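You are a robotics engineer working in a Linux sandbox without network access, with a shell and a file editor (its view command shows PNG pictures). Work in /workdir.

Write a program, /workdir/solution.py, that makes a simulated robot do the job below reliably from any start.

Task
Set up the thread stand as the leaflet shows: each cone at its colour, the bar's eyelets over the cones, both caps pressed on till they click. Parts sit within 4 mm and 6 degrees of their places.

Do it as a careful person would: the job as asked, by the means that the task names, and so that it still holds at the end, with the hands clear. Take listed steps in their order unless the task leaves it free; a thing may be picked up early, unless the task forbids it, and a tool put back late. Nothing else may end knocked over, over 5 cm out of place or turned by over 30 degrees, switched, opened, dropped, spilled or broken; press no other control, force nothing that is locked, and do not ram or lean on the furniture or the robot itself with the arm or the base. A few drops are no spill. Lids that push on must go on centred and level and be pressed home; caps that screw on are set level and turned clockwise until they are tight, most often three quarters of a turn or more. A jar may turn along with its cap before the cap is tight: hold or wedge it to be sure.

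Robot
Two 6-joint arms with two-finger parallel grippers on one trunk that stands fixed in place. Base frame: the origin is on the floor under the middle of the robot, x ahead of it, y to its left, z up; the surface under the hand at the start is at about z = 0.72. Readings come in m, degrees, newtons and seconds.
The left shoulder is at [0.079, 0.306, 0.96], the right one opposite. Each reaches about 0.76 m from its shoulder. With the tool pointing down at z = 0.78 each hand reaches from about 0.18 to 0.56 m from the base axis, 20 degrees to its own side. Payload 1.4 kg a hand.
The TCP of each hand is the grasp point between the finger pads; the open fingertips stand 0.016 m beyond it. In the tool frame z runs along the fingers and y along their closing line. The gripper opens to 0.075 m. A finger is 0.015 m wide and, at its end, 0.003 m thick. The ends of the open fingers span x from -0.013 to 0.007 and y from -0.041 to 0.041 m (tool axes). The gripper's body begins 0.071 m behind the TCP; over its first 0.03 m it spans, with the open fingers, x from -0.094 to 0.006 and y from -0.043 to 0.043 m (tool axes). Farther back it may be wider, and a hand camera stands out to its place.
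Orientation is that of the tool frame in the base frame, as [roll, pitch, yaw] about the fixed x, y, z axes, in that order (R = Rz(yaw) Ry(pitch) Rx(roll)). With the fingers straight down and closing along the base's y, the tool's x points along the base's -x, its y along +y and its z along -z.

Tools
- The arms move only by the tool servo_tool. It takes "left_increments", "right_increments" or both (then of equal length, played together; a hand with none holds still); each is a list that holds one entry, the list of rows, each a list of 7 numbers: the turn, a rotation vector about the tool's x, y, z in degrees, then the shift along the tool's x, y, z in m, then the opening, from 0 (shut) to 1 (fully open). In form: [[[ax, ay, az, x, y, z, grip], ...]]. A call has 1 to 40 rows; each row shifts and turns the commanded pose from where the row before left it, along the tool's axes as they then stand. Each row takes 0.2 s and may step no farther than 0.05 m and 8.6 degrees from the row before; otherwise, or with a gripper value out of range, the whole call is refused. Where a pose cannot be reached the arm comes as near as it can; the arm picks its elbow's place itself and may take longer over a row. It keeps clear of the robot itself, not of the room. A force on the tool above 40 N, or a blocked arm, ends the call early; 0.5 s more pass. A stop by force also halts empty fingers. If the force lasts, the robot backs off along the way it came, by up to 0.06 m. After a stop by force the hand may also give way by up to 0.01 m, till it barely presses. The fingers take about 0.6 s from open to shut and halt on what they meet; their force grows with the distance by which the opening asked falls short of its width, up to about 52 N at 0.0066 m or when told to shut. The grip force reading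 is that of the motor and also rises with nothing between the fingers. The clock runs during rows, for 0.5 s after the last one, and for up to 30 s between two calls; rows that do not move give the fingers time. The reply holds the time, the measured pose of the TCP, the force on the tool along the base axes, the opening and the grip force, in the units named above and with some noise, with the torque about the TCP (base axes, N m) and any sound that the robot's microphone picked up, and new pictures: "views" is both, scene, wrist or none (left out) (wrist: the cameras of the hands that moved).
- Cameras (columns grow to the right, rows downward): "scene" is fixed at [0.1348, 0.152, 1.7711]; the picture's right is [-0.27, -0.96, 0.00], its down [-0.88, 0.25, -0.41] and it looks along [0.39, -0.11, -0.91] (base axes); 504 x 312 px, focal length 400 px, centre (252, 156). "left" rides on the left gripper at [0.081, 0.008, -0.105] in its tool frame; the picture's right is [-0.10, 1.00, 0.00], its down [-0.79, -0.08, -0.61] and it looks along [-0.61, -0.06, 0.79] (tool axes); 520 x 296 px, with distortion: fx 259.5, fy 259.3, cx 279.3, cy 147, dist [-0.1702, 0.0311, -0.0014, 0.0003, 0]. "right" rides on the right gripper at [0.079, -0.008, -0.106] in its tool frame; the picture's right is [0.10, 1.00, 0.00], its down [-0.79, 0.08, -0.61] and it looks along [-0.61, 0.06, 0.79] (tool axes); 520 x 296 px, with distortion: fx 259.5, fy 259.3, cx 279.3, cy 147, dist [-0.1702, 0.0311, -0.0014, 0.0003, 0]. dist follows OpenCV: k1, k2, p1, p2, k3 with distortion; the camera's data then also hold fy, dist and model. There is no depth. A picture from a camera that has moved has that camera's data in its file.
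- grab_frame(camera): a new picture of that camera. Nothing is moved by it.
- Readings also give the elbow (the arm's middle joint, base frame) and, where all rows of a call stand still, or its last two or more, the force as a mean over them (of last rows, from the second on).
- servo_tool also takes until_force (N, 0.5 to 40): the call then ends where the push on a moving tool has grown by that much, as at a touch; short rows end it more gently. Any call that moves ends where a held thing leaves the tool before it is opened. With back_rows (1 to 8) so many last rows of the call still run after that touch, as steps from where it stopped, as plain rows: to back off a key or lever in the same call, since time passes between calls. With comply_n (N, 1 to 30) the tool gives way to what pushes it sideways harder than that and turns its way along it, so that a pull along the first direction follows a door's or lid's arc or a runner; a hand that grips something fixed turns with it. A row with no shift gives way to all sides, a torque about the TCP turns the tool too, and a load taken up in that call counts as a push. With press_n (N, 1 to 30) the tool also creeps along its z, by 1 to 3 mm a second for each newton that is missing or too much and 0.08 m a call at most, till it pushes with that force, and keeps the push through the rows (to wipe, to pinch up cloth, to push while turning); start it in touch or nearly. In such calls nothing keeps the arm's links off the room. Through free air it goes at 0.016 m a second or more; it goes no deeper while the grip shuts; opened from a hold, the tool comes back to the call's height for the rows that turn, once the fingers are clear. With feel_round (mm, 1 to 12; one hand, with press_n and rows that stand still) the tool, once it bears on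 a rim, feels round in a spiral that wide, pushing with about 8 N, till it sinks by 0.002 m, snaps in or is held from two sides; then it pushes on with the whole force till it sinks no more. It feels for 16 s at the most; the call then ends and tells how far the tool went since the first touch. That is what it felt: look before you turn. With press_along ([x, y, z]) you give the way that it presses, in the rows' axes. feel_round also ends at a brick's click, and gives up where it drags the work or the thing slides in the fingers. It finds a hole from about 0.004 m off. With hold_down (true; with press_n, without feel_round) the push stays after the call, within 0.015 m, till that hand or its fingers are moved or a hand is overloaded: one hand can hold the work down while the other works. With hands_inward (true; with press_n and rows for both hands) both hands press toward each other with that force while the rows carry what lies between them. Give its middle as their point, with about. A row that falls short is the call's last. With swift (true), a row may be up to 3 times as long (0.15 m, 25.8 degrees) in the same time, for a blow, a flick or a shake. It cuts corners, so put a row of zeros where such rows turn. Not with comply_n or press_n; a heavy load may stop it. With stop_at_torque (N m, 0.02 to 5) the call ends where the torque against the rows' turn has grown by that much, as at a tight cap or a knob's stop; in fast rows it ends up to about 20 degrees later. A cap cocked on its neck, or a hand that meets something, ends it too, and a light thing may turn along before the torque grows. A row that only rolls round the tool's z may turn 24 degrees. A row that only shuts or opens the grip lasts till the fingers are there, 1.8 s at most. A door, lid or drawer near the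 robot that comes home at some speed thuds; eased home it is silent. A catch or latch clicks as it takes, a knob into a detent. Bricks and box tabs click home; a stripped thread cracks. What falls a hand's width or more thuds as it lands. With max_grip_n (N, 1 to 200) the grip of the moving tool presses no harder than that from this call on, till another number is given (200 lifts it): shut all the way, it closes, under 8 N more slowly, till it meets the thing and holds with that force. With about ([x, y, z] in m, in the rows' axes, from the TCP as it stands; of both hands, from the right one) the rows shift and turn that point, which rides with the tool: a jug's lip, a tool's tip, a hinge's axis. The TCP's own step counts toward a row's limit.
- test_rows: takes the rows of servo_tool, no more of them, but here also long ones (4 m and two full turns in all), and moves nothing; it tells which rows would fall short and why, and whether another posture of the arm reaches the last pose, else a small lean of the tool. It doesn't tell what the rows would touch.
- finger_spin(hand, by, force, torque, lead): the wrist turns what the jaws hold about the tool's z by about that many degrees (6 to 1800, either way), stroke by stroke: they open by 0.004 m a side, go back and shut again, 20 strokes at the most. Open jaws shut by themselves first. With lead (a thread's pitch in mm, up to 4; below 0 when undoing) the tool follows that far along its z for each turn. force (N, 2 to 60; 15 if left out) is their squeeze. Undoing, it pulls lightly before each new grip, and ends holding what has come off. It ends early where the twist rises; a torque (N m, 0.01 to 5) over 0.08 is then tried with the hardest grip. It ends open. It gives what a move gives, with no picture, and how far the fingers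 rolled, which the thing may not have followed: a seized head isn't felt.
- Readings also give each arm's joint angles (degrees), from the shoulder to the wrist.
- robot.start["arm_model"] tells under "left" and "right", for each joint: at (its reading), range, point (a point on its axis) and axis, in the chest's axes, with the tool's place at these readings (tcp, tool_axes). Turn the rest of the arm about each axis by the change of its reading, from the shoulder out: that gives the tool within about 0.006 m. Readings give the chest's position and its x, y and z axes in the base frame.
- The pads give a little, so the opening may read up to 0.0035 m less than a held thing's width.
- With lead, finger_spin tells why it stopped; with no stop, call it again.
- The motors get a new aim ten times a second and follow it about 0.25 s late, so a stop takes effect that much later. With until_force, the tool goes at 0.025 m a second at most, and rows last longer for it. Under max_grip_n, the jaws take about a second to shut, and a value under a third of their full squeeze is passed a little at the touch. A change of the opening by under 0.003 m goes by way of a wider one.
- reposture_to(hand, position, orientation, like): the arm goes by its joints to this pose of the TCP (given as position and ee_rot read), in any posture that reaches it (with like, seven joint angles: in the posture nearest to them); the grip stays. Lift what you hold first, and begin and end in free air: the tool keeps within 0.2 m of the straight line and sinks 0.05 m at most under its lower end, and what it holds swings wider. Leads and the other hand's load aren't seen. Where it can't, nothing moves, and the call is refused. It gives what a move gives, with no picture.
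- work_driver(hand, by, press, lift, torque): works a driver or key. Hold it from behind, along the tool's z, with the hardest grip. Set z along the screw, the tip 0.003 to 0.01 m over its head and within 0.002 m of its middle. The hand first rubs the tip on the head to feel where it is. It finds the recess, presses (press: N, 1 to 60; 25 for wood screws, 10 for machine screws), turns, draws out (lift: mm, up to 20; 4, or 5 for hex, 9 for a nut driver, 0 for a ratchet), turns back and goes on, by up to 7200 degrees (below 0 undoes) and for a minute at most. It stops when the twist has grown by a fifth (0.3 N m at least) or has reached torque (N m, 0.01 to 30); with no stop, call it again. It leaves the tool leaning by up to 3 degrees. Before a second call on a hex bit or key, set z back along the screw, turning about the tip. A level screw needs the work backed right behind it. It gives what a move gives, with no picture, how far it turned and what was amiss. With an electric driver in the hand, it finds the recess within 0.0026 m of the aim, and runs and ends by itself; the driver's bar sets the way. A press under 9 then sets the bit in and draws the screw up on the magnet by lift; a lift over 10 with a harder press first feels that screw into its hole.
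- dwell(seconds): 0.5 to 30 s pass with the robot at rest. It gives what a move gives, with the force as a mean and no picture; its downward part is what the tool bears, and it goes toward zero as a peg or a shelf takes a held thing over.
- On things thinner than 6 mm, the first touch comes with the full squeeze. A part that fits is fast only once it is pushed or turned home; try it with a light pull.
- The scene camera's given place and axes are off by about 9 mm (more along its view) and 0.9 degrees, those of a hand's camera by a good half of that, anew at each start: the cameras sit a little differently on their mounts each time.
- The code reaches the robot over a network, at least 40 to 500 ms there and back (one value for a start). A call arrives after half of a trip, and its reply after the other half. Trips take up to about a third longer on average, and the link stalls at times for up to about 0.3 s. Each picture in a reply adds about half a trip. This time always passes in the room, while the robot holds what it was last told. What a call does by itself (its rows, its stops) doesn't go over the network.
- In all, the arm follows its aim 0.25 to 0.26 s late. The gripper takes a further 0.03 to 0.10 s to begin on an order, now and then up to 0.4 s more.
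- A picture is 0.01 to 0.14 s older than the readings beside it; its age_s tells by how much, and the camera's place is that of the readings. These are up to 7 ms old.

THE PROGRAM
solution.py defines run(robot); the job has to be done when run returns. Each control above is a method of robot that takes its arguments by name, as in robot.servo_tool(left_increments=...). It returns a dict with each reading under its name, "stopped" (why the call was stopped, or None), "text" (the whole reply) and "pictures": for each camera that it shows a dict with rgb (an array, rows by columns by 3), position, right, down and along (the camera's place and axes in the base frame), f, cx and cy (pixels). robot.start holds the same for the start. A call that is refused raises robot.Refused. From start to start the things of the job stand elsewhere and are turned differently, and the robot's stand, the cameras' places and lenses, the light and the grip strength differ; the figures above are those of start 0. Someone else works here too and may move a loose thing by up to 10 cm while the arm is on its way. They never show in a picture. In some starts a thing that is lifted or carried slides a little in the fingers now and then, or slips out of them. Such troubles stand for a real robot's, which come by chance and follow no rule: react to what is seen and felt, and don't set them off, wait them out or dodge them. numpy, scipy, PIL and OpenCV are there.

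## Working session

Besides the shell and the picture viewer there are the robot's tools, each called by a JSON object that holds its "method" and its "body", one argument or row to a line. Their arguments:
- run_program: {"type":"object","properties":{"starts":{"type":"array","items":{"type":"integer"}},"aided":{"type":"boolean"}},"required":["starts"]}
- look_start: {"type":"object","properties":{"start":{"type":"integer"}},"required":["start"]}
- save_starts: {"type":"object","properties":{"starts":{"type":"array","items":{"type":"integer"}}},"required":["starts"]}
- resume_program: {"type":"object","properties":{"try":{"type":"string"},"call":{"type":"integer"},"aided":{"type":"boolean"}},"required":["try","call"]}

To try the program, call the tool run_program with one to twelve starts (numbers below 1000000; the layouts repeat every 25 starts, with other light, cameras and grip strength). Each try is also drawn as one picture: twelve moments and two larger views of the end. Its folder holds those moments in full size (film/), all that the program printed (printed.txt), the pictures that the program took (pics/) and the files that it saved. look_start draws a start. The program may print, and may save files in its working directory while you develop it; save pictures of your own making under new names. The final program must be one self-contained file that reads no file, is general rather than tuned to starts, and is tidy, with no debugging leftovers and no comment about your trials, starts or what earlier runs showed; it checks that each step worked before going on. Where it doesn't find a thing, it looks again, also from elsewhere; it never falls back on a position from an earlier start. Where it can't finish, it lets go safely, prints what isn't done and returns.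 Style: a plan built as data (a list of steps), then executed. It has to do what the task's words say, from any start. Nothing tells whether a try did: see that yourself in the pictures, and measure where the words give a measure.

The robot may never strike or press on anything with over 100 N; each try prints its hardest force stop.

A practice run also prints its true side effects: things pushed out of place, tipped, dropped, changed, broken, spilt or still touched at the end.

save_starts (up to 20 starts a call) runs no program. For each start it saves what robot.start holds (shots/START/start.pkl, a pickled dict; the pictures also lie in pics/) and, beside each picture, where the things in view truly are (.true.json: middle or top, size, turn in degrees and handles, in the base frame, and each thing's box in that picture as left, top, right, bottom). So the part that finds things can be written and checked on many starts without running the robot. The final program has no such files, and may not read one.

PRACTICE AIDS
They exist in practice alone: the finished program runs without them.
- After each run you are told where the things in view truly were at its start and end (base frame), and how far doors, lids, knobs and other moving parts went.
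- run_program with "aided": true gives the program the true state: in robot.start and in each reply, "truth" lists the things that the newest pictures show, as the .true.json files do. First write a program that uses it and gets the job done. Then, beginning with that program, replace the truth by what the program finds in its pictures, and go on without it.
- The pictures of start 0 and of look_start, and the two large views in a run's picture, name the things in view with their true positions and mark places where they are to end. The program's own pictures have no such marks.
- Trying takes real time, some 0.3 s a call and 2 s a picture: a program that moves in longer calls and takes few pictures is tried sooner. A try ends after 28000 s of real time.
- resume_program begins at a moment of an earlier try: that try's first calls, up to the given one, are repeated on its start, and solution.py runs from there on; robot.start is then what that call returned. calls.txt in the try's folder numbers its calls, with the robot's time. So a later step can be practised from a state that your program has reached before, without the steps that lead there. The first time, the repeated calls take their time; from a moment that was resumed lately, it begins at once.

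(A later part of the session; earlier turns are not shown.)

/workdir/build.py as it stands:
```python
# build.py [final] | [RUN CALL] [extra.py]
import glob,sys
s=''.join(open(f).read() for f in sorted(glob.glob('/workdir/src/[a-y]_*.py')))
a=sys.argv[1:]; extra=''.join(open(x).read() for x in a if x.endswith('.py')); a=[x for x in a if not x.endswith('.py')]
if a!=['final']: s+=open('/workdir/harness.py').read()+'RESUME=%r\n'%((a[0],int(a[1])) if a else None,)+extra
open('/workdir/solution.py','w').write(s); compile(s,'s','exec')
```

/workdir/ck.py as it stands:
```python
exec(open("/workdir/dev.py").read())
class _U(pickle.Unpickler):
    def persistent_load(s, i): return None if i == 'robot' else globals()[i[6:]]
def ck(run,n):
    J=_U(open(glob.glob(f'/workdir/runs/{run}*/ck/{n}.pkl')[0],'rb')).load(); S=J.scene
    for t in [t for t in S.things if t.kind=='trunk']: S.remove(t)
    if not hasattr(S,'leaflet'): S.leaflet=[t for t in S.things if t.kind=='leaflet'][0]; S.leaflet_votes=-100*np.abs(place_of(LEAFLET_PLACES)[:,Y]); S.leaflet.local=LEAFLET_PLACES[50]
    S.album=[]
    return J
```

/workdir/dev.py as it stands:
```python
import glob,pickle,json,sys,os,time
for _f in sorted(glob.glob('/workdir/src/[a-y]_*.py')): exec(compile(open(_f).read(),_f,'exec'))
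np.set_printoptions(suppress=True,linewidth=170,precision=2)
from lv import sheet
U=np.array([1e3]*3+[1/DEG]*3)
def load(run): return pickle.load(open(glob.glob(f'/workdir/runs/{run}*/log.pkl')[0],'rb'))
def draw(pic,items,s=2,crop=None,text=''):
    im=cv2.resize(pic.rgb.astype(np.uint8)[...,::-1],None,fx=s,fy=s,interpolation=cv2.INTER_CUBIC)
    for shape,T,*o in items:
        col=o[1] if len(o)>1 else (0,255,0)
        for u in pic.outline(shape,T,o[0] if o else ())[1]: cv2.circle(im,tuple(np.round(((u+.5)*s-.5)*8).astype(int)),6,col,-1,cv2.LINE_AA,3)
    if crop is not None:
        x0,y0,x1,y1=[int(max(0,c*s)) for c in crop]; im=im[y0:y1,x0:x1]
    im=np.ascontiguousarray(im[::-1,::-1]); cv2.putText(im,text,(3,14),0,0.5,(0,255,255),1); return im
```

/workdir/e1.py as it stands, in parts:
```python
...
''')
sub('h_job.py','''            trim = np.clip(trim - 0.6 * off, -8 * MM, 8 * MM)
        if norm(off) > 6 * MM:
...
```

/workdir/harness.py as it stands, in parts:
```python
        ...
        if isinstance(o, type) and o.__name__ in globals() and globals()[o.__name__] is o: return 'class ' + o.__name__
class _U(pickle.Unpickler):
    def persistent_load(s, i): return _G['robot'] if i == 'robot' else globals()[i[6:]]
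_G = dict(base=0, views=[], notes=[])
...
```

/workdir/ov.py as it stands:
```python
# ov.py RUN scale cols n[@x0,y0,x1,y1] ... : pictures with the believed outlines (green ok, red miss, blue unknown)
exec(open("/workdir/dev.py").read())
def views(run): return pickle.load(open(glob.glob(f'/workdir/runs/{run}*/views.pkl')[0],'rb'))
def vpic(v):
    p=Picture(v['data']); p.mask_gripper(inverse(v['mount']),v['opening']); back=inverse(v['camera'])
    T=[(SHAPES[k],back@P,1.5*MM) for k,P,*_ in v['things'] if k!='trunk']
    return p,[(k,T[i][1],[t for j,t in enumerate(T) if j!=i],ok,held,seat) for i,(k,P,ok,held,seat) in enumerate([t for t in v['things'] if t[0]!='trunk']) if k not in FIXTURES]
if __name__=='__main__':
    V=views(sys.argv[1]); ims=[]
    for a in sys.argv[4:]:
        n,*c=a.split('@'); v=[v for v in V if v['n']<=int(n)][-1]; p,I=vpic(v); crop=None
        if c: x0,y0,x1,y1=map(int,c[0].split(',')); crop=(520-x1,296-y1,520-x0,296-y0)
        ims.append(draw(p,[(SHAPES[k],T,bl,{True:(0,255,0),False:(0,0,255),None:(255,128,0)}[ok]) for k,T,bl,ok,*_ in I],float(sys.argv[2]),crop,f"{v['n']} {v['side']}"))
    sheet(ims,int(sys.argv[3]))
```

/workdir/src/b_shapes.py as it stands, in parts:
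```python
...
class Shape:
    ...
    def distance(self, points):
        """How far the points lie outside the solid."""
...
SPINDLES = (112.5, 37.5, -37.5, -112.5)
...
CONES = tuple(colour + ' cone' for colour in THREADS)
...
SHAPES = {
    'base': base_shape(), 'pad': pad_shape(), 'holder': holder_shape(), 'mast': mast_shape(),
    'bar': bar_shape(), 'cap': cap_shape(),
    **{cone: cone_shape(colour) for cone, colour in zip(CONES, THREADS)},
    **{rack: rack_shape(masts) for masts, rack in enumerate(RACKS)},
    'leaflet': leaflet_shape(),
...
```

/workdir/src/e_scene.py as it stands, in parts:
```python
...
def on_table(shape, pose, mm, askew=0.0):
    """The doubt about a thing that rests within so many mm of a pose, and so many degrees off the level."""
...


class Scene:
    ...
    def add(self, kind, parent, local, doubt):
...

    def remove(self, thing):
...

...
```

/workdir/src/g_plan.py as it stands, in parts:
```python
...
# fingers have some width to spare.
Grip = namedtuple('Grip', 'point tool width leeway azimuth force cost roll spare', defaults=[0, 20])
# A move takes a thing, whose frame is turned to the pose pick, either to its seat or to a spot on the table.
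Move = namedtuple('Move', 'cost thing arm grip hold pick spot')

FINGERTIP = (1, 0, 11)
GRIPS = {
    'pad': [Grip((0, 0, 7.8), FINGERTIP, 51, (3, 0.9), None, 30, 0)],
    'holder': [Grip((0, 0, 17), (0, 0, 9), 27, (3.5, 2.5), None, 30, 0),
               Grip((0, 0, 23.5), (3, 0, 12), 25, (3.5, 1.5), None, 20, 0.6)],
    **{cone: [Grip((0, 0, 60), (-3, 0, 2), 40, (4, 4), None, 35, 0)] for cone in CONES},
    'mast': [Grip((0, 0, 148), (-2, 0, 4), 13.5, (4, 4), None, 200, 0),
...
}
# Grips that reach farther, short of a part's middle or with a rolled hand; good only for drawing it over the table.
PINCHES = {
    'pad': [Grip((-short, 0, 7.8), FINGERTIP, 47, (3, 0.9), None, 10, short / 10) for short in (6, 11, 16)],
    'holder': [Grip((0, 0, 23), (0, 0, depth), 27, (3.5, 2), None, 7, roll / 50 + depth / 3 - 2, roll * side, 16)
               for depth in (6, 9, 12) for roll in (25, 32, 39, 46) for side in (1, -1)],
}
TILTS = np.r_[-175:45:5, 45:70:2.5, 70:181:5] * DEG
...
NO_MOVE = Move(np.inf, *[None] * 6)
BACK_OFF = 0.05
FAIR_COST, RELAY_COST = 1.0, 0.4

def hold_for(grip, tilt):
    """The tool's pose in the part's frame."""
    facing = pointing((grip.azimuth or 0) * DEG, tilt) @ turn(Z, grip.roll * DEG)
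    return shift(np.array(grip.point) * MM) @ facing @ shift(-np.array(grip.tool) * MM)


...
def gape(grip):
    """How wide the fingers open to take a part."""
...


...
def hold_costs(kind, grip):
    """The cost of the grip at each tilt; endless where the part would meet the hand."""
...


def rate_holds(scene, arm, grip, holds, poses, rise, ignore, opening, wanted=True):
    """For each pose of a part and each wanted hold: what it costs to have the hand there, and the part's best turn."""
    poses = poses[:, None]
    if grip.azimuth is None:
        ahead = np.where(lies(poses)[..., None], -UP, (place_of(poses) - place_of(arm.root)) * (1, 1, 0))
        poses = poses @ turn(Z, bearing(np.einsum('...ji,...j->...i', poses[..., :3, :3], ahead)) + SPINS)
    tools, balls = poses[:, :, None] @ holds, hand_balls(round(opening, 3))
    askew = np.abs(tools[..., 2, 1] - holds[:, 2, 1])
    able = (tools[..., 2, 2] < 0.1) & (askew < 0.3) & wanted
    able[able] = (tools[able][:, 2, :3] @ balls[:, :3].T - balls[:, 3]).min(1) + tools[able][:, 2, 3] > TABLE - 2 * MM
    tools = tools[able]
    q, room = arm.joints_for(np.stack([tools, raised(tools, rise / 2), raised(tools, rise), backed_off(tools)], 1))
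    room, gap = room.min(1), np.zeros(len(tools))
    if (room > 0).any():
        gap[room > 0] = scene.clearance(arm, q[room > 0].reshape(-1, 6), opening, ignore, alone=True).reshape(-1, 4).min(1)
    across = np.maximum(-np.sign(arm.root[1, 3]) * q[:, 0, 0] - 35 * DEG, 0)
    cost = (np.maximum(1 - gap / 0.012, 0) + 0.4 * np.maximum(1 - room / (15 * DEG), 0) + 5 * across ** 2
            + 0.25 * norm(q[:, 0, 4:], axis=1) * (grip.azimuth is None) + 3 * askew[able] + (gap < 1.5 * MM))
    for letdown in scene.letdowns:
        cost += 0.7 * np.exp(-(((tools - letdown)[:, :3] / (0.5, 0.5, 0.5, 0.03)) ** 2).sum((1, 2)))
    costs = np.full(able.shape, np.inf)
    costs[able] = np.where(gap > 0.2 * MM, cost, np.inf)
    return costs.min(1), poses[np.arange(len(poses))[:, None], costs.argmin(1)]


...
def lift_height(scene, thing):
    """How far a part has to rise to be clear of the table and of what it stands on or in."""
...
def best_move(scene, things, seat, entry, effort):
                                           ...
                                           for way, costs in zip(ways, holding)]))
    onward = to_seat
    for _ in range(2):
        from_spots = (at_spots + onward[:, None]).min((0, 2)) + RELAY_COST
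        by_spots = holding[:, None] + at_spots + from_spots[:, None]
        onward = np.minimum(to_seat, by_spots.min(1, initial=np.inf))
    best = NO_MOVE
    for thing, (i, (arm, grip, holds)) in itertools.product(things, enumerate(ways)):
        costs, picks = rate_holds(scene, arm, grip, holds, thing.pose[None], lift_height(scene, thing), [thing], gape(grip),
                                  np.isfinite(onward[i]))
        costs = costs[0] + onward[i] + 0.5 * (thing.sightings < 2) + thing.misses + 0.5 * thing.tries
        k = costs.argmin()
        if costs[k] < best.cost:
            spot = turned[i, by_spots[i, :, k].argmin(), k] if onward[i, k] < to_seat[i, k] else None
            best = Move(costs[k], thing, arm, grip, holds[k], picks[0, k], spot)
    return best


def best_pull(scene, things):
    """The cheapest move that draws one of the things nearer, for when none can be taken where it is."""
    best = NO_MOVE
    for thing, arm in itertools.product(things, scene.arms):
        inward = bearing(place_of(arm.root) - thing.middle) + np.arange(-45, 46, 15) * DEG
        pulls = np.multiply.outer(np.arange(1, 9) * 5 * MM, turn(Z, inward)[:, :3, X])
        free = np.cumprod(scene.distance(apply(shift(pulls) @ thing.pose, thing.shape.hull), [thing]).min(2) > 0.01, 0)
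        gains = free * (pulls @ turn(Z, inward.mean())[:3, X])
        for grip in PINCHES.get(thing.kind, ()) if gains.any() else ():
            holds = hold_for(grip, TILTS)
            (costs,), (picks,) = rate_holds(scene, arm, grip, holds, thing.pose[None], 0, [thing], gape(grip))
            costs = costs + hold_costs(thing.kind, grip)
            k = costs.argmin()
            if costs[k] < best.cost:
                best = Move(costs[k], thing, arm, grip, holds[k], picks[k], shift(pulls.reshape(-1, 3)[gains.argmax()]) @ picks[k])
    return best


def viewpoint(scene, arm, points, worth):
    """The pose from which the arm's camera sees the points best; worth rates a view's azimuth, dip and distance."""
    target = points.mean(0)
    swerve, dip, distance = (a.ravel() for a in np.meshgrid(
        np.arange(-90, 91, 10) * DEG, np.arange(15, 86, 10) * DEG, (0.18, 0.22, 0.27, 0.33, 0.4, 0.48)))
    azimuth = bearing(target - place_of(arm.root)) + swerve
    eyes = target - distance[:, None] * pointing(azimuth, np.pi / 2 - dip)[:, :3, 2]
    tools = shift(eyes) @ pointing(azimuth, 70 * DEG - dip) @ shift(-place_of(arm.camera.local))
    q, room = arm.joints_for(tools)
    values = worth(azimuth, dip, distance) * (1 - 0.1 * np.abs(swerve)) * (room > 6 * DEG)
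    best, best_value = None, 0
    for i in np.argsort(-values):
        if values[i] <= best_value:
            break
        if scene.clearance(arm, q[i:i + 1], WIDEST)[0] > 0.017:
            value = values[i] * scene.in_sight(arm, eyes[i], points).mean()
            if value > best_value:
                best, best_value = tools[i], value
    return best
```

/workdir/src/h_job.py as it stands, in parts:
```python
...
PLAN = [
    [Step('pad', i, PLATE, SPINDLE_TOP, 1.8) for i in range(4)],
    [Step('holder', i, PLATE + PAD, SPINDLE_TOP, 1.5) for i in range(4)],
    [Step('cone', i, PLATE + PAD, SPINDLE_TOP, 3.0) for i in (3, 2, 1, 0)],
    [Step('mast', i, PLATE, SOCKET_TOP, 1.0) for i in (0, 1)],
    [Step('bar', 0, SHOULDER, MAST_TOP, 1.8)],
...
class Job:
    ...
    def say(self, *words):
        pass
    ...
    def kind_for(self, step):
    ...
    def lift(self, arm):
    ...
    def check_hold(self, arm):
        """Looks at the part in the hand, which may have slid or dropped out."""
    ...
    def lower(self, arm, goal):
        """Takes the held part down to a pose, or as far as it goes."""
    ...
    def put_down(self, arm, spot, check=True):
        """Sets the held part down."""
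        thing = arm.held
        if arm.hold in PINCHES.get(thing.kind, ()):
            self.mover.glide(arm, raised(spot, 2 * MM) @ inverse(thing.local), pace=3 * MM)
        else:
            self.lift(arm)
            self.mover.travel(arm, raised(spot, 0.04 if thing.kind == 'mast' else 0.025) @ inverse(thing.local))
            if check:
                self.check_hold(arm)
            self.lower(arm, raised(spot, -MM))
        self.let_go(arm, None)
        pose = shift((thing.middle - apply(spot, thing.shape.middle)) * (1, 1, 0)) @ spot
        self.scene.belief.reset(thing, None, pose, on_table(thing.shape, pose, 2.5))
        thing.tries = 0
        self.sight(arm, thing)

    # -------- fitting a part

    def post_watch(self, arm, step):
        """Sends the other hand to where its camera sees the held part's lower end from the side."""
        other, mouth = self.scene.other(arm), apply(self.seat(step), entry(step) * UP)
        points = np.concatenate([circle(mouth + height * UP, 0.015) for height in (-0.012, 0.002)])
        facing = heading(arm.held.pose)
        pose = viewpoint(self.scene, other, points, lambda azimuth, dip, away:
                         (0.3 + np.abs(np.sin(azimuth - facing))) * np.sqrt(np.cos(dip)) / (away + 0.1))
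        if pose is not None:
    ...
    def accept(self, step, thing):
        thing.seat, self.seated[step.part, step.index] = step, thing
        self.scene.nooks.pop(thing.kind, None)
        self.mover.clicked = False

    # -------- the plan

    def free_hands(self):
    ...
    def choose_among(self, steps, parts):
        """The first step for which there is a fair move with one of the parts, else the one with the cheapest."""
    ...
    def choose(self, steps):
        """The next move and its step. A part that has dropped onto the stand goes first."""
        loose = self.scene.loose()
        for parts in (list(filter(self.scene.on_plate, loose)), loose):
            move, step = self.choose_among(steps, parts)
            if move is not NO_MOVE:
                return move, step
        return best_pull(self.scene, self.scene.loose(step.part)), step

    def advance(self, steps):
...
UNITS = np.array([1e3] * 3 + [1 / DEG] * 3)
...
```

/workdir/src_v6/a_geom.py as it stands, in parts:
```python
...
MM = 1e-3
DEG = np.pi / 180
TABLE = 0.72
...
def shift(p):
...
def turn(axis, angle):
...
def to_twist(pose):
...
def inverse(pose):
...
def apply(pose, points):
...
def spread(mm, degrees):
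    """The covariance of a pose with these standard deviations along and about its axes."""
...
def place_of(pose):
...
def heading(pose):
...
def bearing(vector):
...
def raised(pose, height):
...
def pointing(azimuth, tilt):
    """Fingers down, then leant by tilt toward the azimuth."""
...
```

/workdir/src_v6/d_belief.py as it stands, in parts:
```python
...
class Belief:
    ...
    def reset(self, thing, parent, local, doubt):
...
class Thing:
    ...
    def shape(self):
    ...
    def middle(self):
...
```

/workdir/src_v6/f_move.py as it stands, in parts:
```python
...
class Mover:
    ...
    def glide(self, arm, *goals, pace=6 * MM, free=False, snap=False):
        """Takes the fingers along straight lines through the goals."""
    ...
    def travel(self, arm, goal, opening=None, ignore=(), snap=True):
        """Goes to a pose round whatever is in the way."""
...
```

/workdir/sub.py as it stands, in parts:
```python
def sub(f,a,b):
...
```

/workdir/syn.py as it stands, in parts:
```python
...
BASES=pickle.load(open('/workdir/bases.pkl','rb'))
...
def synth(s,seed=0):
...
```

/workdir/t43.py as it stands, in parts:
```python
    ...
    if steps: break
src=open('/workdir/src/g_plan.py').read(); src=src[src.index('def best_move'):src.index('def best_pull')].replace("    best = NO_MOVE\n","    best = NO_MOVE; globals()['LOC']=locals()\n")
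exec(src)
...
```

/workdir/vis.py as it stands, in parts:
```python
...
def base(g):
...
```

```bash
cd /workdir; cp -r src src_v7; cat > e4.py <<'E'
from sub import sub
import re
sub('g_plan.py',"""Grip = namedtuple('Grip', 'point tool width leeway azimuth force cost roll spare', defaults=[0, 20])
# A move takes a thing, whose frame is turned to the pose pick, either to its seat or to a spot on the table.
Move = namedtuple('Move', 'cost thing arm grip hold pick spot')
""","""Grip = namedtuple('Grip', 'point tool width leeway azimuth force cost spare', defaults=[20])
# A move takes a thing, whose frame is turned to the pose pick, either to its seat or to a spot on the table.
# On its way the bar may make a stroke, which draws another thing back against an azimuth, by a length.
Move = namedtuple('Move', 'cost thing arm grip hold pick spot stroke', defaults=[None])
Stroke = namedtuple('Stroke', 'thing azimuth length')
""")
s=open('src/g_plan.py').read()
a=s.index("# Grips that reach farther"); b=s.index("TILTS =")
s=s[:a]+'''# Grips near an end of the bar, whose last wire then serves as a rake for a part that is out of reach.
RAKES = [grip._replace(point=(0, -78 * np.sign(grip.azimuth), 8.5)) for grip in GRIPS['bar'][:2]]
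'''+s[b:]
a=s.index("def best_pull"); b=s.index("def viewpoint")
s=s[:a]+'''def rate_taking(scene, arm, grip, thing, wanted=True):
    """For each tilt: what it costs to have the hand at the thing and to lift it, and the thing's best turn."""
    costs, picks = rate_holds(scene, arm, grip, hold_for(grip, TILTS), thing.pose[None], lift_height(scene, thing), [thing],
                              gape(grip), wanted)
    return costs[0], picks[0]


def in_reach(scene, thing):
    return any(np.isfinite(rate_taking(scene, arm, grip, thing)[0] + hold_costs(thing.kind, grip)).any()
               for arm in scene.arms for grip in GRIPS[thing.kind])


def hooking(grip, thing, azimuth):
    """The bar's pose with its far end on the table and its last wire a little behind the thing."""
    end, frame = np.sign(grip.azimuth), shift((*thing.middle[:2], TABLE)) @ turn(Z, azimuth)
    behind, beside = np.abs(apply(inverse(frame) @ thing.pose, thing.shape.hull)[:, :2]).max(0)
    pose = (shift((behind + HOOK_GAP, 0, 0)) @ turn(Y, 20 * DEG) @ turn(Z, -end * np.pi / 2) @ turn(Y, -10 * DEG)
            @ shift((max(beside + 0.017, 0.038), -end * SPINDLES[0] * MM, 0)))
    return frame @ raised(pose, -apply(pose, SHAPES['bar'].skin)[:, Z].min())


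def drawn(pose, azimuth, length):
    return shift(np.multiply.outer(length, -turn(Z, azimuth)[:3, X])) @ pose


def best_rake(scene, things):
    """The cheapest move in which the bar draws one of the things nearer."""
    best, lengths = NO_MOVE, np.arange(11) * 0.01
    for bar, arm, grip in itertools.product(scene.loose('bar'), scene.arms, RAKES):
        holds, taking = hold_for(grip, TILTS), hold_costs('bar', grip) + rate_taking(scene, arm, grip, bar)[0]
        for thing, swerve in itertools.product(things, np.arange(-45, 46, 15) * DEG):
            azimuth = bearing(thing.middle - place_of(arm.root)) + swerve
            hooks = drawn(hooking(grip, thing, azimuth), azimuth, lengths)
            swept = np.concatenate([apply(hooks, bar.shape.hull), apply(drawn(thing.pose, azimuth, lengths), thing.shape.hull)], 1)
            gaps = scene.distance(swept, [bar, thing]).min(1)
            least = np.minimum.accumulate(gaps)
            strokes = np.maximum(1 - least / 0.012, 0) + np.maximum(1 - gaps / 0.025, 0) - 15 * lengths * np.cos(swerve)
            strokes[(least < 2 * MM) | (lengths < 0.035)] = np.inf
            n = strokes.argmin()
            costs = taking + strokes[n] + bar.tries + thing.tries
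            costs += rate_holds(scene, arm, grip, holds, hooks[[0, n]], 0.05, [bar], gape(grip), np.isfinite(costs))[0].sum(0)
            k = costs.argmin()
            if costs[k] < best.cost:
                best = Move(costs[k], bar, arm, grip, holds[k], bar.pose, bar.pose, Stroke(thing, azimuth, lengths[n]))
    return best


'''+s[b:]
open('src/g_plan.py','w').write(s)
sub('g_plan.py',"""        costs, picks = rate_holds(scene, arm, grip, holds, thing.pose[None], lift_height(scene, thing), [thing], gape(grip),
                                  np.isfinite(onward[i]))
        costs = costs[0] + onward[i]""","""        costs, picks = rate_taking(scene, arm, grip, thing, np.isfinite(onward[i]))
        costs = costs + onward[i]""")
sub('g_plan.py',"holds[k], picks[0, k], spot)","holds[k], picks[k], spot)")
sub('g_plan.py',"""    facing = pointing((grip.azimuth or 0) * DEG, tilt) @ turn(Z, grip.roll * DEG)
""","""    facing = pointing((grip.azimuth or 0) * DEG, tilt)
""")
sub('g_plan.py',"BACK_OFF = 0.05\n","BACK_OFF, HOOK_GAP = 0.05, 0.01\n")
sub('g_plan.py',"askew = np.abs(tools[..., 2, 1] - holds[:, 2, 1])","askew = np.abs(tools[..., 2, 1])")
sub('h_job.py',"""        if arm.hold in PINCHES.get(thing.kind, ()):
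            self.mover.glide(arm, raised(spot, 2 * MM) @ inverse(thing.local), pace=3 * MM)
        else:
            self.lift(arm)
            self.mover.travel(arm, raised(spot, 0.04 if thing.kind == 'mast' else 0.025) @ inverse(thing.local))
            if check:
                self.check_hold(arm)
            self.lower(arm, raised(spot, -MM))
""","""        self.lift(arm)
        self.mover.travel(arm, raised(spot, 0.04 if thing.kind == 'mast' else 0.025) @ inverse(thing.local))
        if check:
            self.check_hold(arm)
        self.lower(arm, raised(spot, -MM))
""")
sub('h_job.py',"""    # -------- fitting a part
""",'''    def rake(self, arm, thing, azimuth, length):
        """Lays the held bar's last wire behind the thing and draws it nearer."""
        def tool(height, back=0):
            return raised(drawn(hooking(arm.hold, thing, azimuth), azimuth, back), height) @ inverse(arm.held.local)

        over = apply(thing.pose, thing.shape.hull)[:, Z].max() - TABLE + 0.015
        self.lift(arm)
        self.mover.travel(arm, tool(over + 0.02))
        self.check_hold(arm)
        self.mover.glide(arm, tool(over), free=True, snap=True)
        self.check_hold(arm)
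        self.say('hook', to_twist(inverse(tool(over)) @ arm.pose) * UNITS)
        self.mover.glide(arm, tool(-5 * MM), pace=4 * MM)
        self.say('hook', to_twist(inverse(tool(0)) @ arm.pose) * UNITS)
        self.mover.glide(arm, tool(-5 * MM, length), pace=4 * MM)
        self.say('hook', to_twist(inverse(tool(0, length)) @ arm.pose) * UNITS)
        self.mover.glide(arm, tool(over + 0.02, length - HOOK_GAP), snap=True)
        pose = drawn(thing.pose, azimuth, length - HOOK_GAP)
        self.scene.belief.reset(thing, None, pose, on_table(thing.shape, pose, 8))

    # -------- fitting a part
''')
sub('h_job.py','''        """The next move and its step. A part that has dropped onto the stand goes first."""
        loose = self.scene.loose()
        for parts in (list(filter(self.scene.on_plate, loose)), loose):
            move, step = self.choose_among(steps, parts)
            if move is not NO_MOVE:
                return move, step
        return best_pull(self.scene, self.scene.loose(step.part)), step
''','''        """The next move and its step. Parts that have dropped onto the stand go first, and far caps before the bar."""
        scene = self.scene
        if steps[0].part == 'bar':
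            move = best_rake(scene, [cap for cap in scene.loose('cap') if not in_reach(scene, cap)])
            if move is not NO_MOVE:
                return move, steps[0]
        for parts in (list(filter(scene.on_plate, scene.loose())), scene.loose()):
            move, step = self.choose_among(steps, parts)
            if move is not NO_MOVE:
                return move, step
        far = [thing for step in steps for thing in scene.loose(self.kind_for(step)) if not in_reach(scene, thing)]
        return best_rake(scene, far), step
''')
sub('h_job.py',"""        self.mover.clicked = False
        if move.spot is None:""","""        self.mover.clicked = False
        if move.stroke:
            self.rake(move.arm, *move.stroke)
        if move.spot is None:""")
E
python e4.py; echo "if m.stroke: print(m.stroke.azimuth/DEG,m.stroke.length,hooking(m.grip,*m.stroke[:2]))" >> t42.py; python t42.py 025_start109 136; python t42.py 026_start109 154
```

```text
Traceback (most recent call last):
  File "/workdir/t42.py", line 2, in <module>
    J=ck(sys.argv[1],int(sys.argv[2])); S=J.scene
  File "<string>", line 5, in ck
TypeError: Grip.__new__() takes from 8 to 9 positional arguments but 10 were given
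Traceback (most recent call last):
  File "/workdir/t42.py", line 2, in <module>
    J=ck(sys.argv[1],int(sys.argv[2])); S=J.scene
  File "<string>", line 5, in ck
TypeError: Grip.__new__() takes from 8 to 9 positional arguments but 10 were given
```

```bash
cd /workdir; python - <<'E'
shim='''class _OldGrip:
    def __new__(c, *a): return Grip(*(a[:7] + a[8:] if len(a) == 9 else a))
'''
s=open('ck.py').read(); s=s.replace("class _U(",shim+"class _U(").replace("None if i == 'robot' else globals()","None if i == 'robot' else _OldGrip if i == 'class Grip' else globals()"); open('ck.py','w').write(s)
s=open('harness.py').read(); s=s.replace("class _U(",shim+"class _U(").replace("if i == 'robot' else globals()","if i == 'robot' else _OldGrip if i == 'class Grip' else globals()"); open('harness.py','w').write(s)
E
python t42.py 025_start109 136; python t42.py 026_start109 154
```

```text
holder [ 232.43 -424.63   14.3 ] [ 0. -0.  1.] 19 0
('holder', 3) -0.40 Grip(point=(0, np.int64(-78), 8.5), tool=(1, 0, 11), width=22, leeway=(3, 1.5), azimuth=90, force=200, cost=0, spare=20) 55s
right tilt 47.5 tool z [ 0.    0.74 -0.68] y [-1.  0. -0.] (array([0.46, 0.07, 0.72]), np.float64(0.09395174234186238))
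peak MB 327
-4.4247663702049325 0.1 [[-0.02  0.94  0.35  0.7 ]
 [-0.99 -0.07  0.15 -0.39]
 [ 0.16 -0.34  0.93  0.76]
 [ 0.    0.    0.    1.  ]]
holder [ 249.71 -399.93   14.93] [0. 0. 1.] 2 0
('holder', 3) 1.05 Grip(point=(0, np.int64(-78), 8.5), tool=(1, 0, 11), width=22, leeway=(3, 1.5), azimuth=90, force=200, cost=0, spare=20) 57s
right tilt 50.0 tool z [ 0.    0.77 -0.64] y [-1.  0. -0.] (array([0.46, 0.07, 0.72]), np.float64(0.09476845612603244))
peak MB 326
-17.434945005221262 0.1 [[-0.24  0.9   0.37  0.71]
 [-0.96 -0.28  0.06 -0.34]
 [ 0.16 -0.34  0.93  0.76]
 [ 0.    0.    0.    1.  ]]
```

```bash
cd /workdir; cat > x5.py <<'E'

# stop after the holders (experiment)
PLAN[:]=PLAN[:2]
E
python build.py 025_start109 136 x5.py
```

```text
(no output)
```

{"method": "resume_program", "body": {
  "try": "025_start109",
  "call": 136
}}

```text
start 109: the program ran to its end; ended at 615 s after 25 calls; force stops 0; side effects: none; picture: runs/027_start109/film.png
truly, at the start (base frame, m): cone pad middle [0.535, -0.139, 0.724], turned -65.0 degrees; cone holder middle [0.486, -0.331, 0.735], turned -167.0 degrees; thread cone middle [0.436, 0.327, 0.767], turned 113.0 degrees; cone pad middle [0.543, -0.399, 0.724], turned -49.0 degrees; cone holder middle [0.79, -0.354, 0.735], turned -28.0 degrees; thread cone middle [0.458, 0.432, 0.767], turned 102.0 degrees; cone pad middle [0.708, -0.249, 0.724], turned 44.0 degrees; cone holder middle [0.456, -0.141, 0.735], turned -168.0 degrees; thread cone middle [0.457, 0.245, 0.767], turned 115.0 degrees; cone pad middle [0.455, -0.253, 0.724], turned 3.0 degrees; cone holder middle [0.465, -0.394, 0.735], turned 22.0 degrees; thread cone middle [0.635, 0.387, 0.767], turned -130.0 degrees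; mast middle [0.759, 0.42, 0.817], turned -25.0 degrees; mast middle [0.729, 0.355, 0.817], turned -25.0 degrees; guide bar middle [0.444, 0.07, 0.726], turned -90.0 degrees; mast cap middle [0.394, -0.354, 0.728], turned 66.0 degrees
truly, at the end (base frame, m): cone pad middle [0.557, 0.182, 0.738], turned -27.0 degrees; cone holder middle [0.557, 0.107, 0.757], turned -121.0 degrees; thread cone middle [0.436, 0.327, 0.767], turned 113.0 degrees; cone pad middle [0.557, 0.032, 0.738], turned 49.0 degrees; cone holder middle [0.557, -0.043, 0.757], turned 7.0 degrees; thread cone middle [0.458, 0.432, 0.767], turned 102.0 degrees; cone pad middle [0.557, 0.108, 0.738], turned 60.0 degrees; cone holder middle [0.557, 0.182, 0.757], turned -132.0 degrees; thread cone middle [0.457, 0.245, 0.767], turned 115.0 degrees; cone pad middle [0.557, -0.042, 0.738], turned 16.0 degrees; cone holder middle [0.557, 0.032, 0.757], turned 109.0 degrees; thread cone middle [0.635, 0.387, 0.767], turned -130.0 degrees; mast middle [0.759, 0.42, 0.817], turned -25.0 degrees; mast middle [0.729, 0.355, 0.817], turned -25.0 degrees; guide bar middle [0.446, 0.072, 0.726], turned -90.0 degrees; mast cap middle [0.394, -0.354, 0.728], turned 66.0 degrees
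```

```bash
cd /workdir; cat runs/027_start109/out.txt | cut -c1-220; python - <<'E'
import pickle
V=pickle.load(open('runs/027_start109/views.pkl','rb')); print([v['n'] for v in V])
E
```

```text
136 CHECKPOINT t=490 real=0
136 == ('holder', 3) ('relay', array([0.46, 0.07, 0.72]), np.float64(0.09395174234186238)) right (0, np.int64(-78), 8.5) cost -0.40 tilt 48 [0.46 0.07 0.72] lean 0
138 grasp off [1.6  1.   0.15] strain 0.0
139 opening 21.8
142 held True [ 0.14 -0.14  0.01 -0.06 -0.5  -0.05]
143 held True [ 0.04  0.01  0.05  0.03 -0.01  0.01]
143 hook [ 2.96  1.26  4.24 -0.08  0.33  0.29]
144 hook [-4.54 -0.13  6.22  0.31 -1.6   0.21]
145 hook [-3.77  0.86  5.62 -0.17 -1.67  0.27]
147 held True [ 0.04 -0.03 -0.02 -0.02 -0.16  0.04]
148 lower [1.88 0.2  1.44]
150 CHECKPOINT t=577 real=155
150 == ('holder', 3) direct right (0, 0, 17) cost 0.08 tilt 40 [ 0.69 -0.35  0.72] lean 0
152 grasp off [-0.25 -1.01 -1.55] strain 0.0
153 opening 25.1
155 held True [-0.04  0.09  0.02  0.26  0.37 -0.06]
156 aim [-0.72  0.35 -1.86] 0.1 deg
157 held True [-0.01  0.01 -0.01  0.03  0.23 -0.01]
157 engage [-0.59 -0.13 -9.37]
158 lower [-0.47 -0.21  0.02]
160 seated True [-0.03 -0.17 -0.46  0.14  0.12  0.  ]
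161 END real=213
[137, 138, 142, 143, 147, 150, 151, 152, 155, 157, 160]
```

```bash
cd /workdir; python ov.py 027_start109 1.5 2 138 142 143 147
```

```text
(no output)
```

View /workdir/v/a.png

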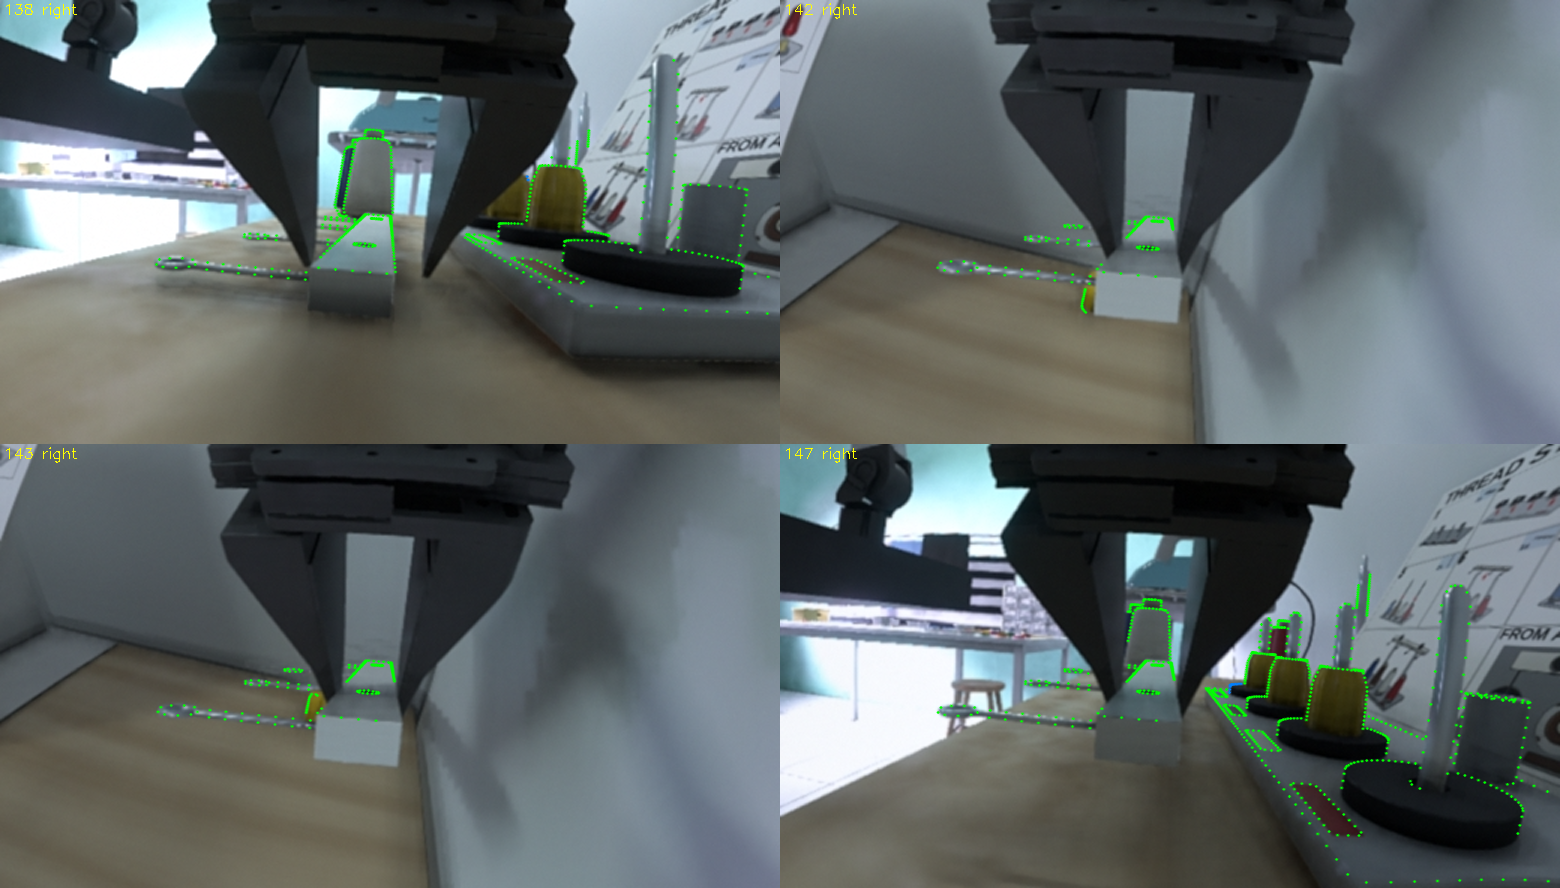

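```bash
cd /workdir; cat > t47.py <<'E'
exec(open("/workdir/syn.py").read().split("if __name__=='__main__':\n    for s in")[0])
# coverage of the rake for far parts
for s in map(int,sys.argv[1:]):
  for kind in ('pad','holder','cap'):
    J=synth(s,0); S=J.scene
    gone={'pad':['pad'],'holder':['pad','holder'],'cap':['pad','holder','cap',*CONES]}[kind]
    for t in S.loose():
        if t.kind in gone: S.remove(t)
    t=S.add(kind,None,np.eye(4),spread(0,0)); t.sightings=5
    print(s,kind,'base',BASES[s][:2],'bar',heading(S.loose('bar')[0].pose)/DEG)
    for x in (0.24,0.22,0.2,0.18):
        row=''
        for y in np.arange(-0.24,-0.48,-0.029):
            t.local=S.base.pose@shift((x,y,0))
            if S.distance(apply(t.pose,t.shape.hull),[t]).min()<0.001: row+='   .  '; continue
            if in_reach(S,t): row+='   ok '; continue
            m=best_rake(S,[t]); row+='  --- ' if m is NO_MOVE else ' %2d/%+d'%(m.stroke.length*100,round(m.cost))
        print('  ',x,row,flush=True)
E
(timeout 560 python t47.py 9 > v/r9.txt &  timeout 560 python t47.py 19 13 > v/r19.txt; wait); cat v/r9.txt v/r19.txt
```

```text
9 pad base (0.557, 0.07) bar 0.0
   0.24   ---   ---   ---   ---   ---    .     .     .    --- 
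   0.22   ---   ---   ---   ---   ---   ---    .     .    --- 
   0.2   ---   ---   ---   ---   ---   ---    .     .    --- 
   0.18    ok    ok    ok    ok    ok    ok    ok    ok   --- 
9 holder base (0.557, 0.07) bar 0.0
   0.24   ---  10/+1 10/+0 10/+0 10/+0 10/+0 10/+0 10/+1  --- 
   0.22  10/+0 10/+0 10/+0 10/+0   ok    ok  10/+0 10/+0  --- 
   0.2    ok    ok    ok    ok    ok    ok    ok    ok   --- 
   0.18    ok    ok    ok    ok    ok    ok    ok    ok    ok 
9 cap base (0.557, 0.07) bar 0.0
   0.24  10/+1 10/+0 10/+0 10/+0 10/+0 10/+0 10/+0 10/+1  --- 
   0.22  10/+0 10/+0 10/+0 10/+0 10/+0 10/+0 10/+0 10/+0  --- 
   0.2  10/+0 10/+0   ok    ok    ok    ok    ok    ok   --- 
   0.18    ok    ok    ok    ok    ok    ok    ok    ok   --- 
19 pad base (0.557, -0.03) bar 169.0
   0.24   ---   ---   ---   ---   ---   ---   ---   ---   --- 
   0.22  10/+1 10/+0 10/+0 10/+0 10/+0 10/+0 10/+0 10/+1  --- 
   0.2  10/+0 10/+0 10/+0 10/+0 10/+0 10/+0 10/+0 10/+0 10/+3
   0.18  10/+1   ok    ok    ok    ok    ok    ok  10/+0 10/+2
19 holder base (0.557, -0.03) bar 169.0
   0.24  10/+0 10/+0 10/+0 10/+0 10/+0 10/+1  ---   ---   --- 
   0.22  10/+0   ok    ok  10/+0 10/+0 10/+0 10/+0 10/+0  --- 
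   0.2    ok    ok    ok    ok    ok    ok    ok    ok   --- 
   0.18    ok    ok    ok    ok    ok    ok    ok    ok    ok 
19 cap base (0.557, -0.03) bar 169.0
   0.24  10/+0 10/+0 10/+0 10/+0 10/+0 10/+0 10/+1 10/+1  --- 
   0.22  10/+0 10/+0 10/+0 10/+0 10/+0 10/+0 10/+0 10/+0  --- 
   0.2  10/+0   ok    ok    ok    ok  10/+0 10/+0 10/+0  --- 
   0.18    ok    ok    ok    ok    ok    ok    ok    ok  10/+4
13 pad base (0.557, 0.07) bar -175.00000000000003
   0.24   ---   ---   ---   ---   ---   ---   ---   ---   --- 
   0.22    .     .    ---   ---  10/+0 10/+0 10/+0 10/+0 10/+1
   0.2    .     .     .    ---  10/+0 10/+0 10/+0 10/+0 10/+0
   0.18    .     .     .     ok    ok    ok    ok    ok  10/+0
13 holder base (0.557, 0.07) bar -175.00000000000003
   0.24   ---  10/+0 10/+0 10/+0 10/+0 10/+0 10/+0 10/+1 10/+1
   0.22  10/+0 10/+0 10/+0 10/+0   ok    ok  10/+0 10/+0 10/+1
   0.2    ok    ok    ok    ok    ok    ok    ok    ok  10/+1
   0.18    ok    ok    ok    ok    ok    ok    ok    ok    ok 
13 cap base (0.557, 0.07) bar -175.00000000000003
   0.24   ---  10/+0 10/+0 10/+0 10/+0 10/+0 10/+0 10/+0 10/+1
   0.22  10/+0 10/+0 10/+0 10/+0 10/+0 10/+0 10/+0 10/+0 10/+1
   0.2  10/+0 10/+0   ok    ok    ok    ok    ok    ok  10/+1
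   0.18    ok    ok    ok    ok    ok    ok    ok    ok  10/+1
```

```bash
cd /workdir; cat > t48.py <<'E'
exec(open("/workdir/syn.py").read().split("if __name__=='__main__':\n    for s in")[0])
for s,x,y in ((9,0.22,-0.27),(19,0.24,-0.33)):
    J=synth(s,0); S=J.scene; scene=S
    for t in S.loose('pad'): S.remove(t)
    thing=S.add('pad',None,S.base.pose@shift((x,y,0)),spread(0,0)); bar=S.loose('bar')[0]; arm=S.arms[0]; lengths=np.arange(11)*0.01
    for grip in RAKES:
        holds=hold_for(grip,TILTS); taking=hold_costs('bar',grip)+rate_taking(scene,arm,grip,bar)[0]
        print(s,grip.azimuth,'taking',TILTS[np.isfinite(taking)]/DEG)
        if not np.isfinite(taking).any(): continue
        for swerve in np.arange(-45,46,15)*DEG:
            azimuth=bearing(thing.middle-place_of(arm.root))+swerve
            hooks=drawn(hooking(grip,thing,azimuth),azimuth,lengths)
            swept=np.concatenate([apply(hooks,bar.shape.hull),apply(drawn(thing.pose,azimuth,lengths),thing.shape.hull)],1)
            gaps=scene.distance(swept,[bar,thing]).min(1)
            c=rate_holds(scene,arm,grip,holds,hooks[[0,10]],0.05,[bar],gape(grip))[0]
            print('  ',round(swerve/DEG),(gaps/MM).round(),[ (TILTS[np.isfinite(r)]/DEG)[[0,-1]] if np.isfinite(r).any() else None for r in c])
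E
python t48.py
```

```text
9 90 taking [ 5. 10. 15. 20. 25. 30. 35.]
   -45 [ 8.  1. -4. -4.  0.  7. 14. 20. 11.  3. -3.] [array([75., 95.]), array([ 60., 100.])]
   -30 [16. 13. 13. 14. 19. 27. 26. 17. 10.  6.  3.] [array([ 55., 100.]), array([ 40., 100.])]
   -15 [20. 30. 40. 45. 49. 46. 42. 39. 37. 36. 35.] [array([ 50., 100.]), array([30., 95.])]
   0 [ 7. 17. 27. 37. 47. 57. 60. 60. 60. 60. 60.] [array([ 47.5, 100. ]), array([25., 95.])]
   15 [-1.  8. 17. 26. 36. 45. 54. 60. 60. 60. 60.] [array([ 50., 100.]), array([30., 85.])]
   30 [-5.  3. 11. 19. 27. 34. 42. 36. 30. 24. 18.] [array([60., 60.]), None]
   45 [ -4.   2.   8.  14.  20.  16.   8.   0.  -8. -16. -24.] [None, None]
9 -90 taking []
19 90 taking []
19 -90 taking [-20.  -15.  -10.   -5.    0.    5.   10.   15.   20.   25.   30.   35.   40.   45.   47.5  50. ]
   -45 [-24. -18. -11.  -5.  -2.  -6. -11.  -5.  -9.  -7. -14.] [None, None]
   -30 [-24. -15.  -7.  -2.   1.   4.  -3.  -4.   3.   8.   1.] [None, array([45., 95.])]
   -15 [-18.  -8.   1.  10.  20.  21.  24.  22.  18.  17.  20.] [array([ 55., 100.]), array([ 30., 100.])]
   0 [-8.  2. 12. 22. 32. 42. 52. 56. 57. 55. 53.] [array([50., 95.]), array([30., 95.])]
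   15 [ 1. 11. 21. 31. 40. 50. 60. 60. 60. 60. 60.] [array([ 52.5, 100. ]), array([ 35., 100.])]
   30 [ 6. 15. 24. 33. 42. 51. 53. 49. 45. 41. 36.] [array([ 60., 100.]), array([40., 60.])]
   45 [  7.  15.  22.  23.  17.  10.   4.  -3.  -9. -16. -22.] [None, None]
```

```bash
cd /workdir; cat > e4.py <<'E'
from sub import sub
sub('g_plan.py',"# On its way the bar may make a stroke, which draws another thing back against an azimuth, by a length.","# On its way the bar may make a stroke: pointing to an azimuth and dipping, it draws another thing back by a length.")
sub('g_plan.py',"'thing azimuth length'","'thing azimuth dip length'")
sub('g_plan.py',"-78 * np.sign(grip.azimuth)","-88 * np.sign(grip.azimuth)")
sub('g_plan.py',"def hooking(grip, thing, azimuth):","def hooking(grip, thing, azimuth, dip):")
sub('g_plan.py',"@ turn(Y, 20 * DEG) @ turn(Z, -end","@ turn(Y, dip) @ turn(Z, -end")
sub('g_plan.py',"for thing, swerve in itertools.product(things, np.arange(-45, 46, 15) * DEG):","for thing, swerve, dip in itertools.product(things, np.arange(-40, 41, 10) * DEG, (18 * DEG, 8 * DEG)):")
sub('g_plan.py',"hooking(grip, thing, azimuth), azimuth, lengths)","hooking(grip, thing, azimuth, dip), azimuth, lengths)")
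sub('g_plan.py',"Stroke(thing, azimuth, lengths[n])","Stroke(thing, azimuth, dip, lengths[n])")
sub('h_job.py',"def rake(self, arm, thing, azimuth, length):","def rake(self, arm, thing, azimuth, dip, length):")
sub('h_job.py',"hooking(arm.hold, thing, azimuth), azimuth, back)","hooking(arm.hold, thing, azimuth, dip), azimuth, back)")
E
python e4.py; sed -i 's/m.stroke\[:2\]/m.stroke[:3]/' t42.py; sed -i "s/' %2d\/%+d'%(m.stroke.length\*100,round(m.cost))/' %2d%s%+d'%(m.stroke.length*100,'\/_'[int(m.stroke.dip<0.2)],round(m.cost))/" t47.py
(timeout 560 python t47.py 9 > v/r9.txt &  timeout 560 python t47.py 19 13 > v/r19.txt; wait); cat v/r9.txt v/r19.txt
```

```text
9 pad base (0.557, 0.07) bar 0.0
   0.24   7_+3 10_+2 10_+2 10_+0 10_+1   .     .     .    --- 
   0.22  10_+0 10_+0 10_+0 10_+0  7_+1  ---    .     .    --- 
   0.2  10_+0 10_+0 10_+0 10_+0  9_+1  ---    .     .    --- 
   0.18    ok    ok    ok    ok    ok    ok    ok    ok   --- 
9 holder base (0.557, 0.07) bar 0.0
   0.24  10_+0 10_+0 10_+0 10_+0 10_+0 10_+0 10_+0 10_+0  --- 
   0.22  10_+0 10_+0 10_+0 10_+0   ok    ok  10_+0 10_+0  --- 
   0.2    ok    ok    ok    ok    ok    ok    ok    ok   --- 
   0.18    ok    ok    ok    ok    ok    ok    ok    ok    ok 
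9 cap base (0.557, 0.07) bar 0.0
   0.24  10_+0 10_+0 10_+0 10_+0 10_+0 10_+0 10_+0 10_+0  --- 
   0.22  10_+0 10_+0 10_+0 10_+0 10_+0 10_+0 10_+0 10_+0  --- 
   0.2  10_+0 10_+0   ok    ok    ok    ok    ok    ok   --- 
   0.18    ok    ok    ok    ok    ok    ok    ok    ok   --- 
19 pad base (0.557, -0.03) bar 169.0
   0.24  10_+0 10_+0 10_+0 10_+0 10_+0 10_+1 10_+1  ---   --- 
   0.22  10_+0 10/+0 10_+0 10_+0 10_+0 10_+0 10/+0 10/+0 10/+1
   0.2  10/+0 10_+0 10/+0 10/+0 10/+0 10_+0 10_+0 10_+0 10/+1
   0.18  10_+0   ok    ok    ok    ok    ok    ok  10_+0 10/+1
19 holder base (0.557, -0.03) bar 169.0
   0.24  10_+0 10_+0 10_+0 10_+0 10_+0 10_+0 10_+0 10_+0 10_+1
   0.22  10_+0   ok    ok  10_+0 10_+0 10_+0 10_+0 10_+0 10_+1
   0.2    ok    ok    ok    ok    ok    ok    ok    ok  10_+1
   0.18    ok    ok    ok    ok    ok    ok    ok    ok    ok 
19 cap base (0.557, -0.03) bar 169.0
   0.24  10_+0 10_+0 10_+0 10_+0 10_+0 10_+0 10_+0 10_+0 10_+1
   0.22  10_+0 10_+0 10_+0 10_+0 10_+0 10_+0 10_+0 10_+0 10_+1
   0.2  10_+0   ok    ok    ok    ok  10_+0 10_+0 10_+0 10_+1
   0.18    ok    ok    ok    ok    ok    ok    ok    ok  10_+1
13 pad base (0.557, 0.07) bar -175.00000000000003
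   0.24   ---   ---   ---  10_+0 10_+0 10_+0  ---   ---   --- 
   0.22    .     .    ---   ---  10_+0 10_+0 10_+0 10_+0 10_+0
   0.2    .     .     .    ---  10/+0 10/+0 10/+0 10/+0 10_+0
   0.18    .     .     .     ok    ok    ok    ok    ok  10/+0
13 holder base (0.557, 0.07) bar -175.00000000000003
   0.24  10_+0 10_+0 10_+0 10_+0 10_+0 10_+0 10_+0 10_+0 10_+1
   0.22  10_+0 10_+0 10_+0 10_+0   ok    ok  10_+0 10_+0 10_+1
   0.2    ok    ok    ok    ok    ok    ok    ok    ok  10_+1
   0.18    ok    ok    ok    ok    ok    ok    ok    ok    ok 
13 cap base (0.557, 0.07) bar -175.00000000000003
   0.24  10_+0 10_+0 10_+0 10_+0 10_+0 10_+0 10_+0 10_+0 10_+1
   0.22  10_+0 10_+0 10_+0 10_+0 10_+0 10_+0 10_+0 10_+0 10_+1
   0.2  10_+0 10_+0   ok    ok    ok    ok    ok    ok  10_+1
   0.18    ok    ok    ok    ok    ok    ok    ok    ok  10_+1
```

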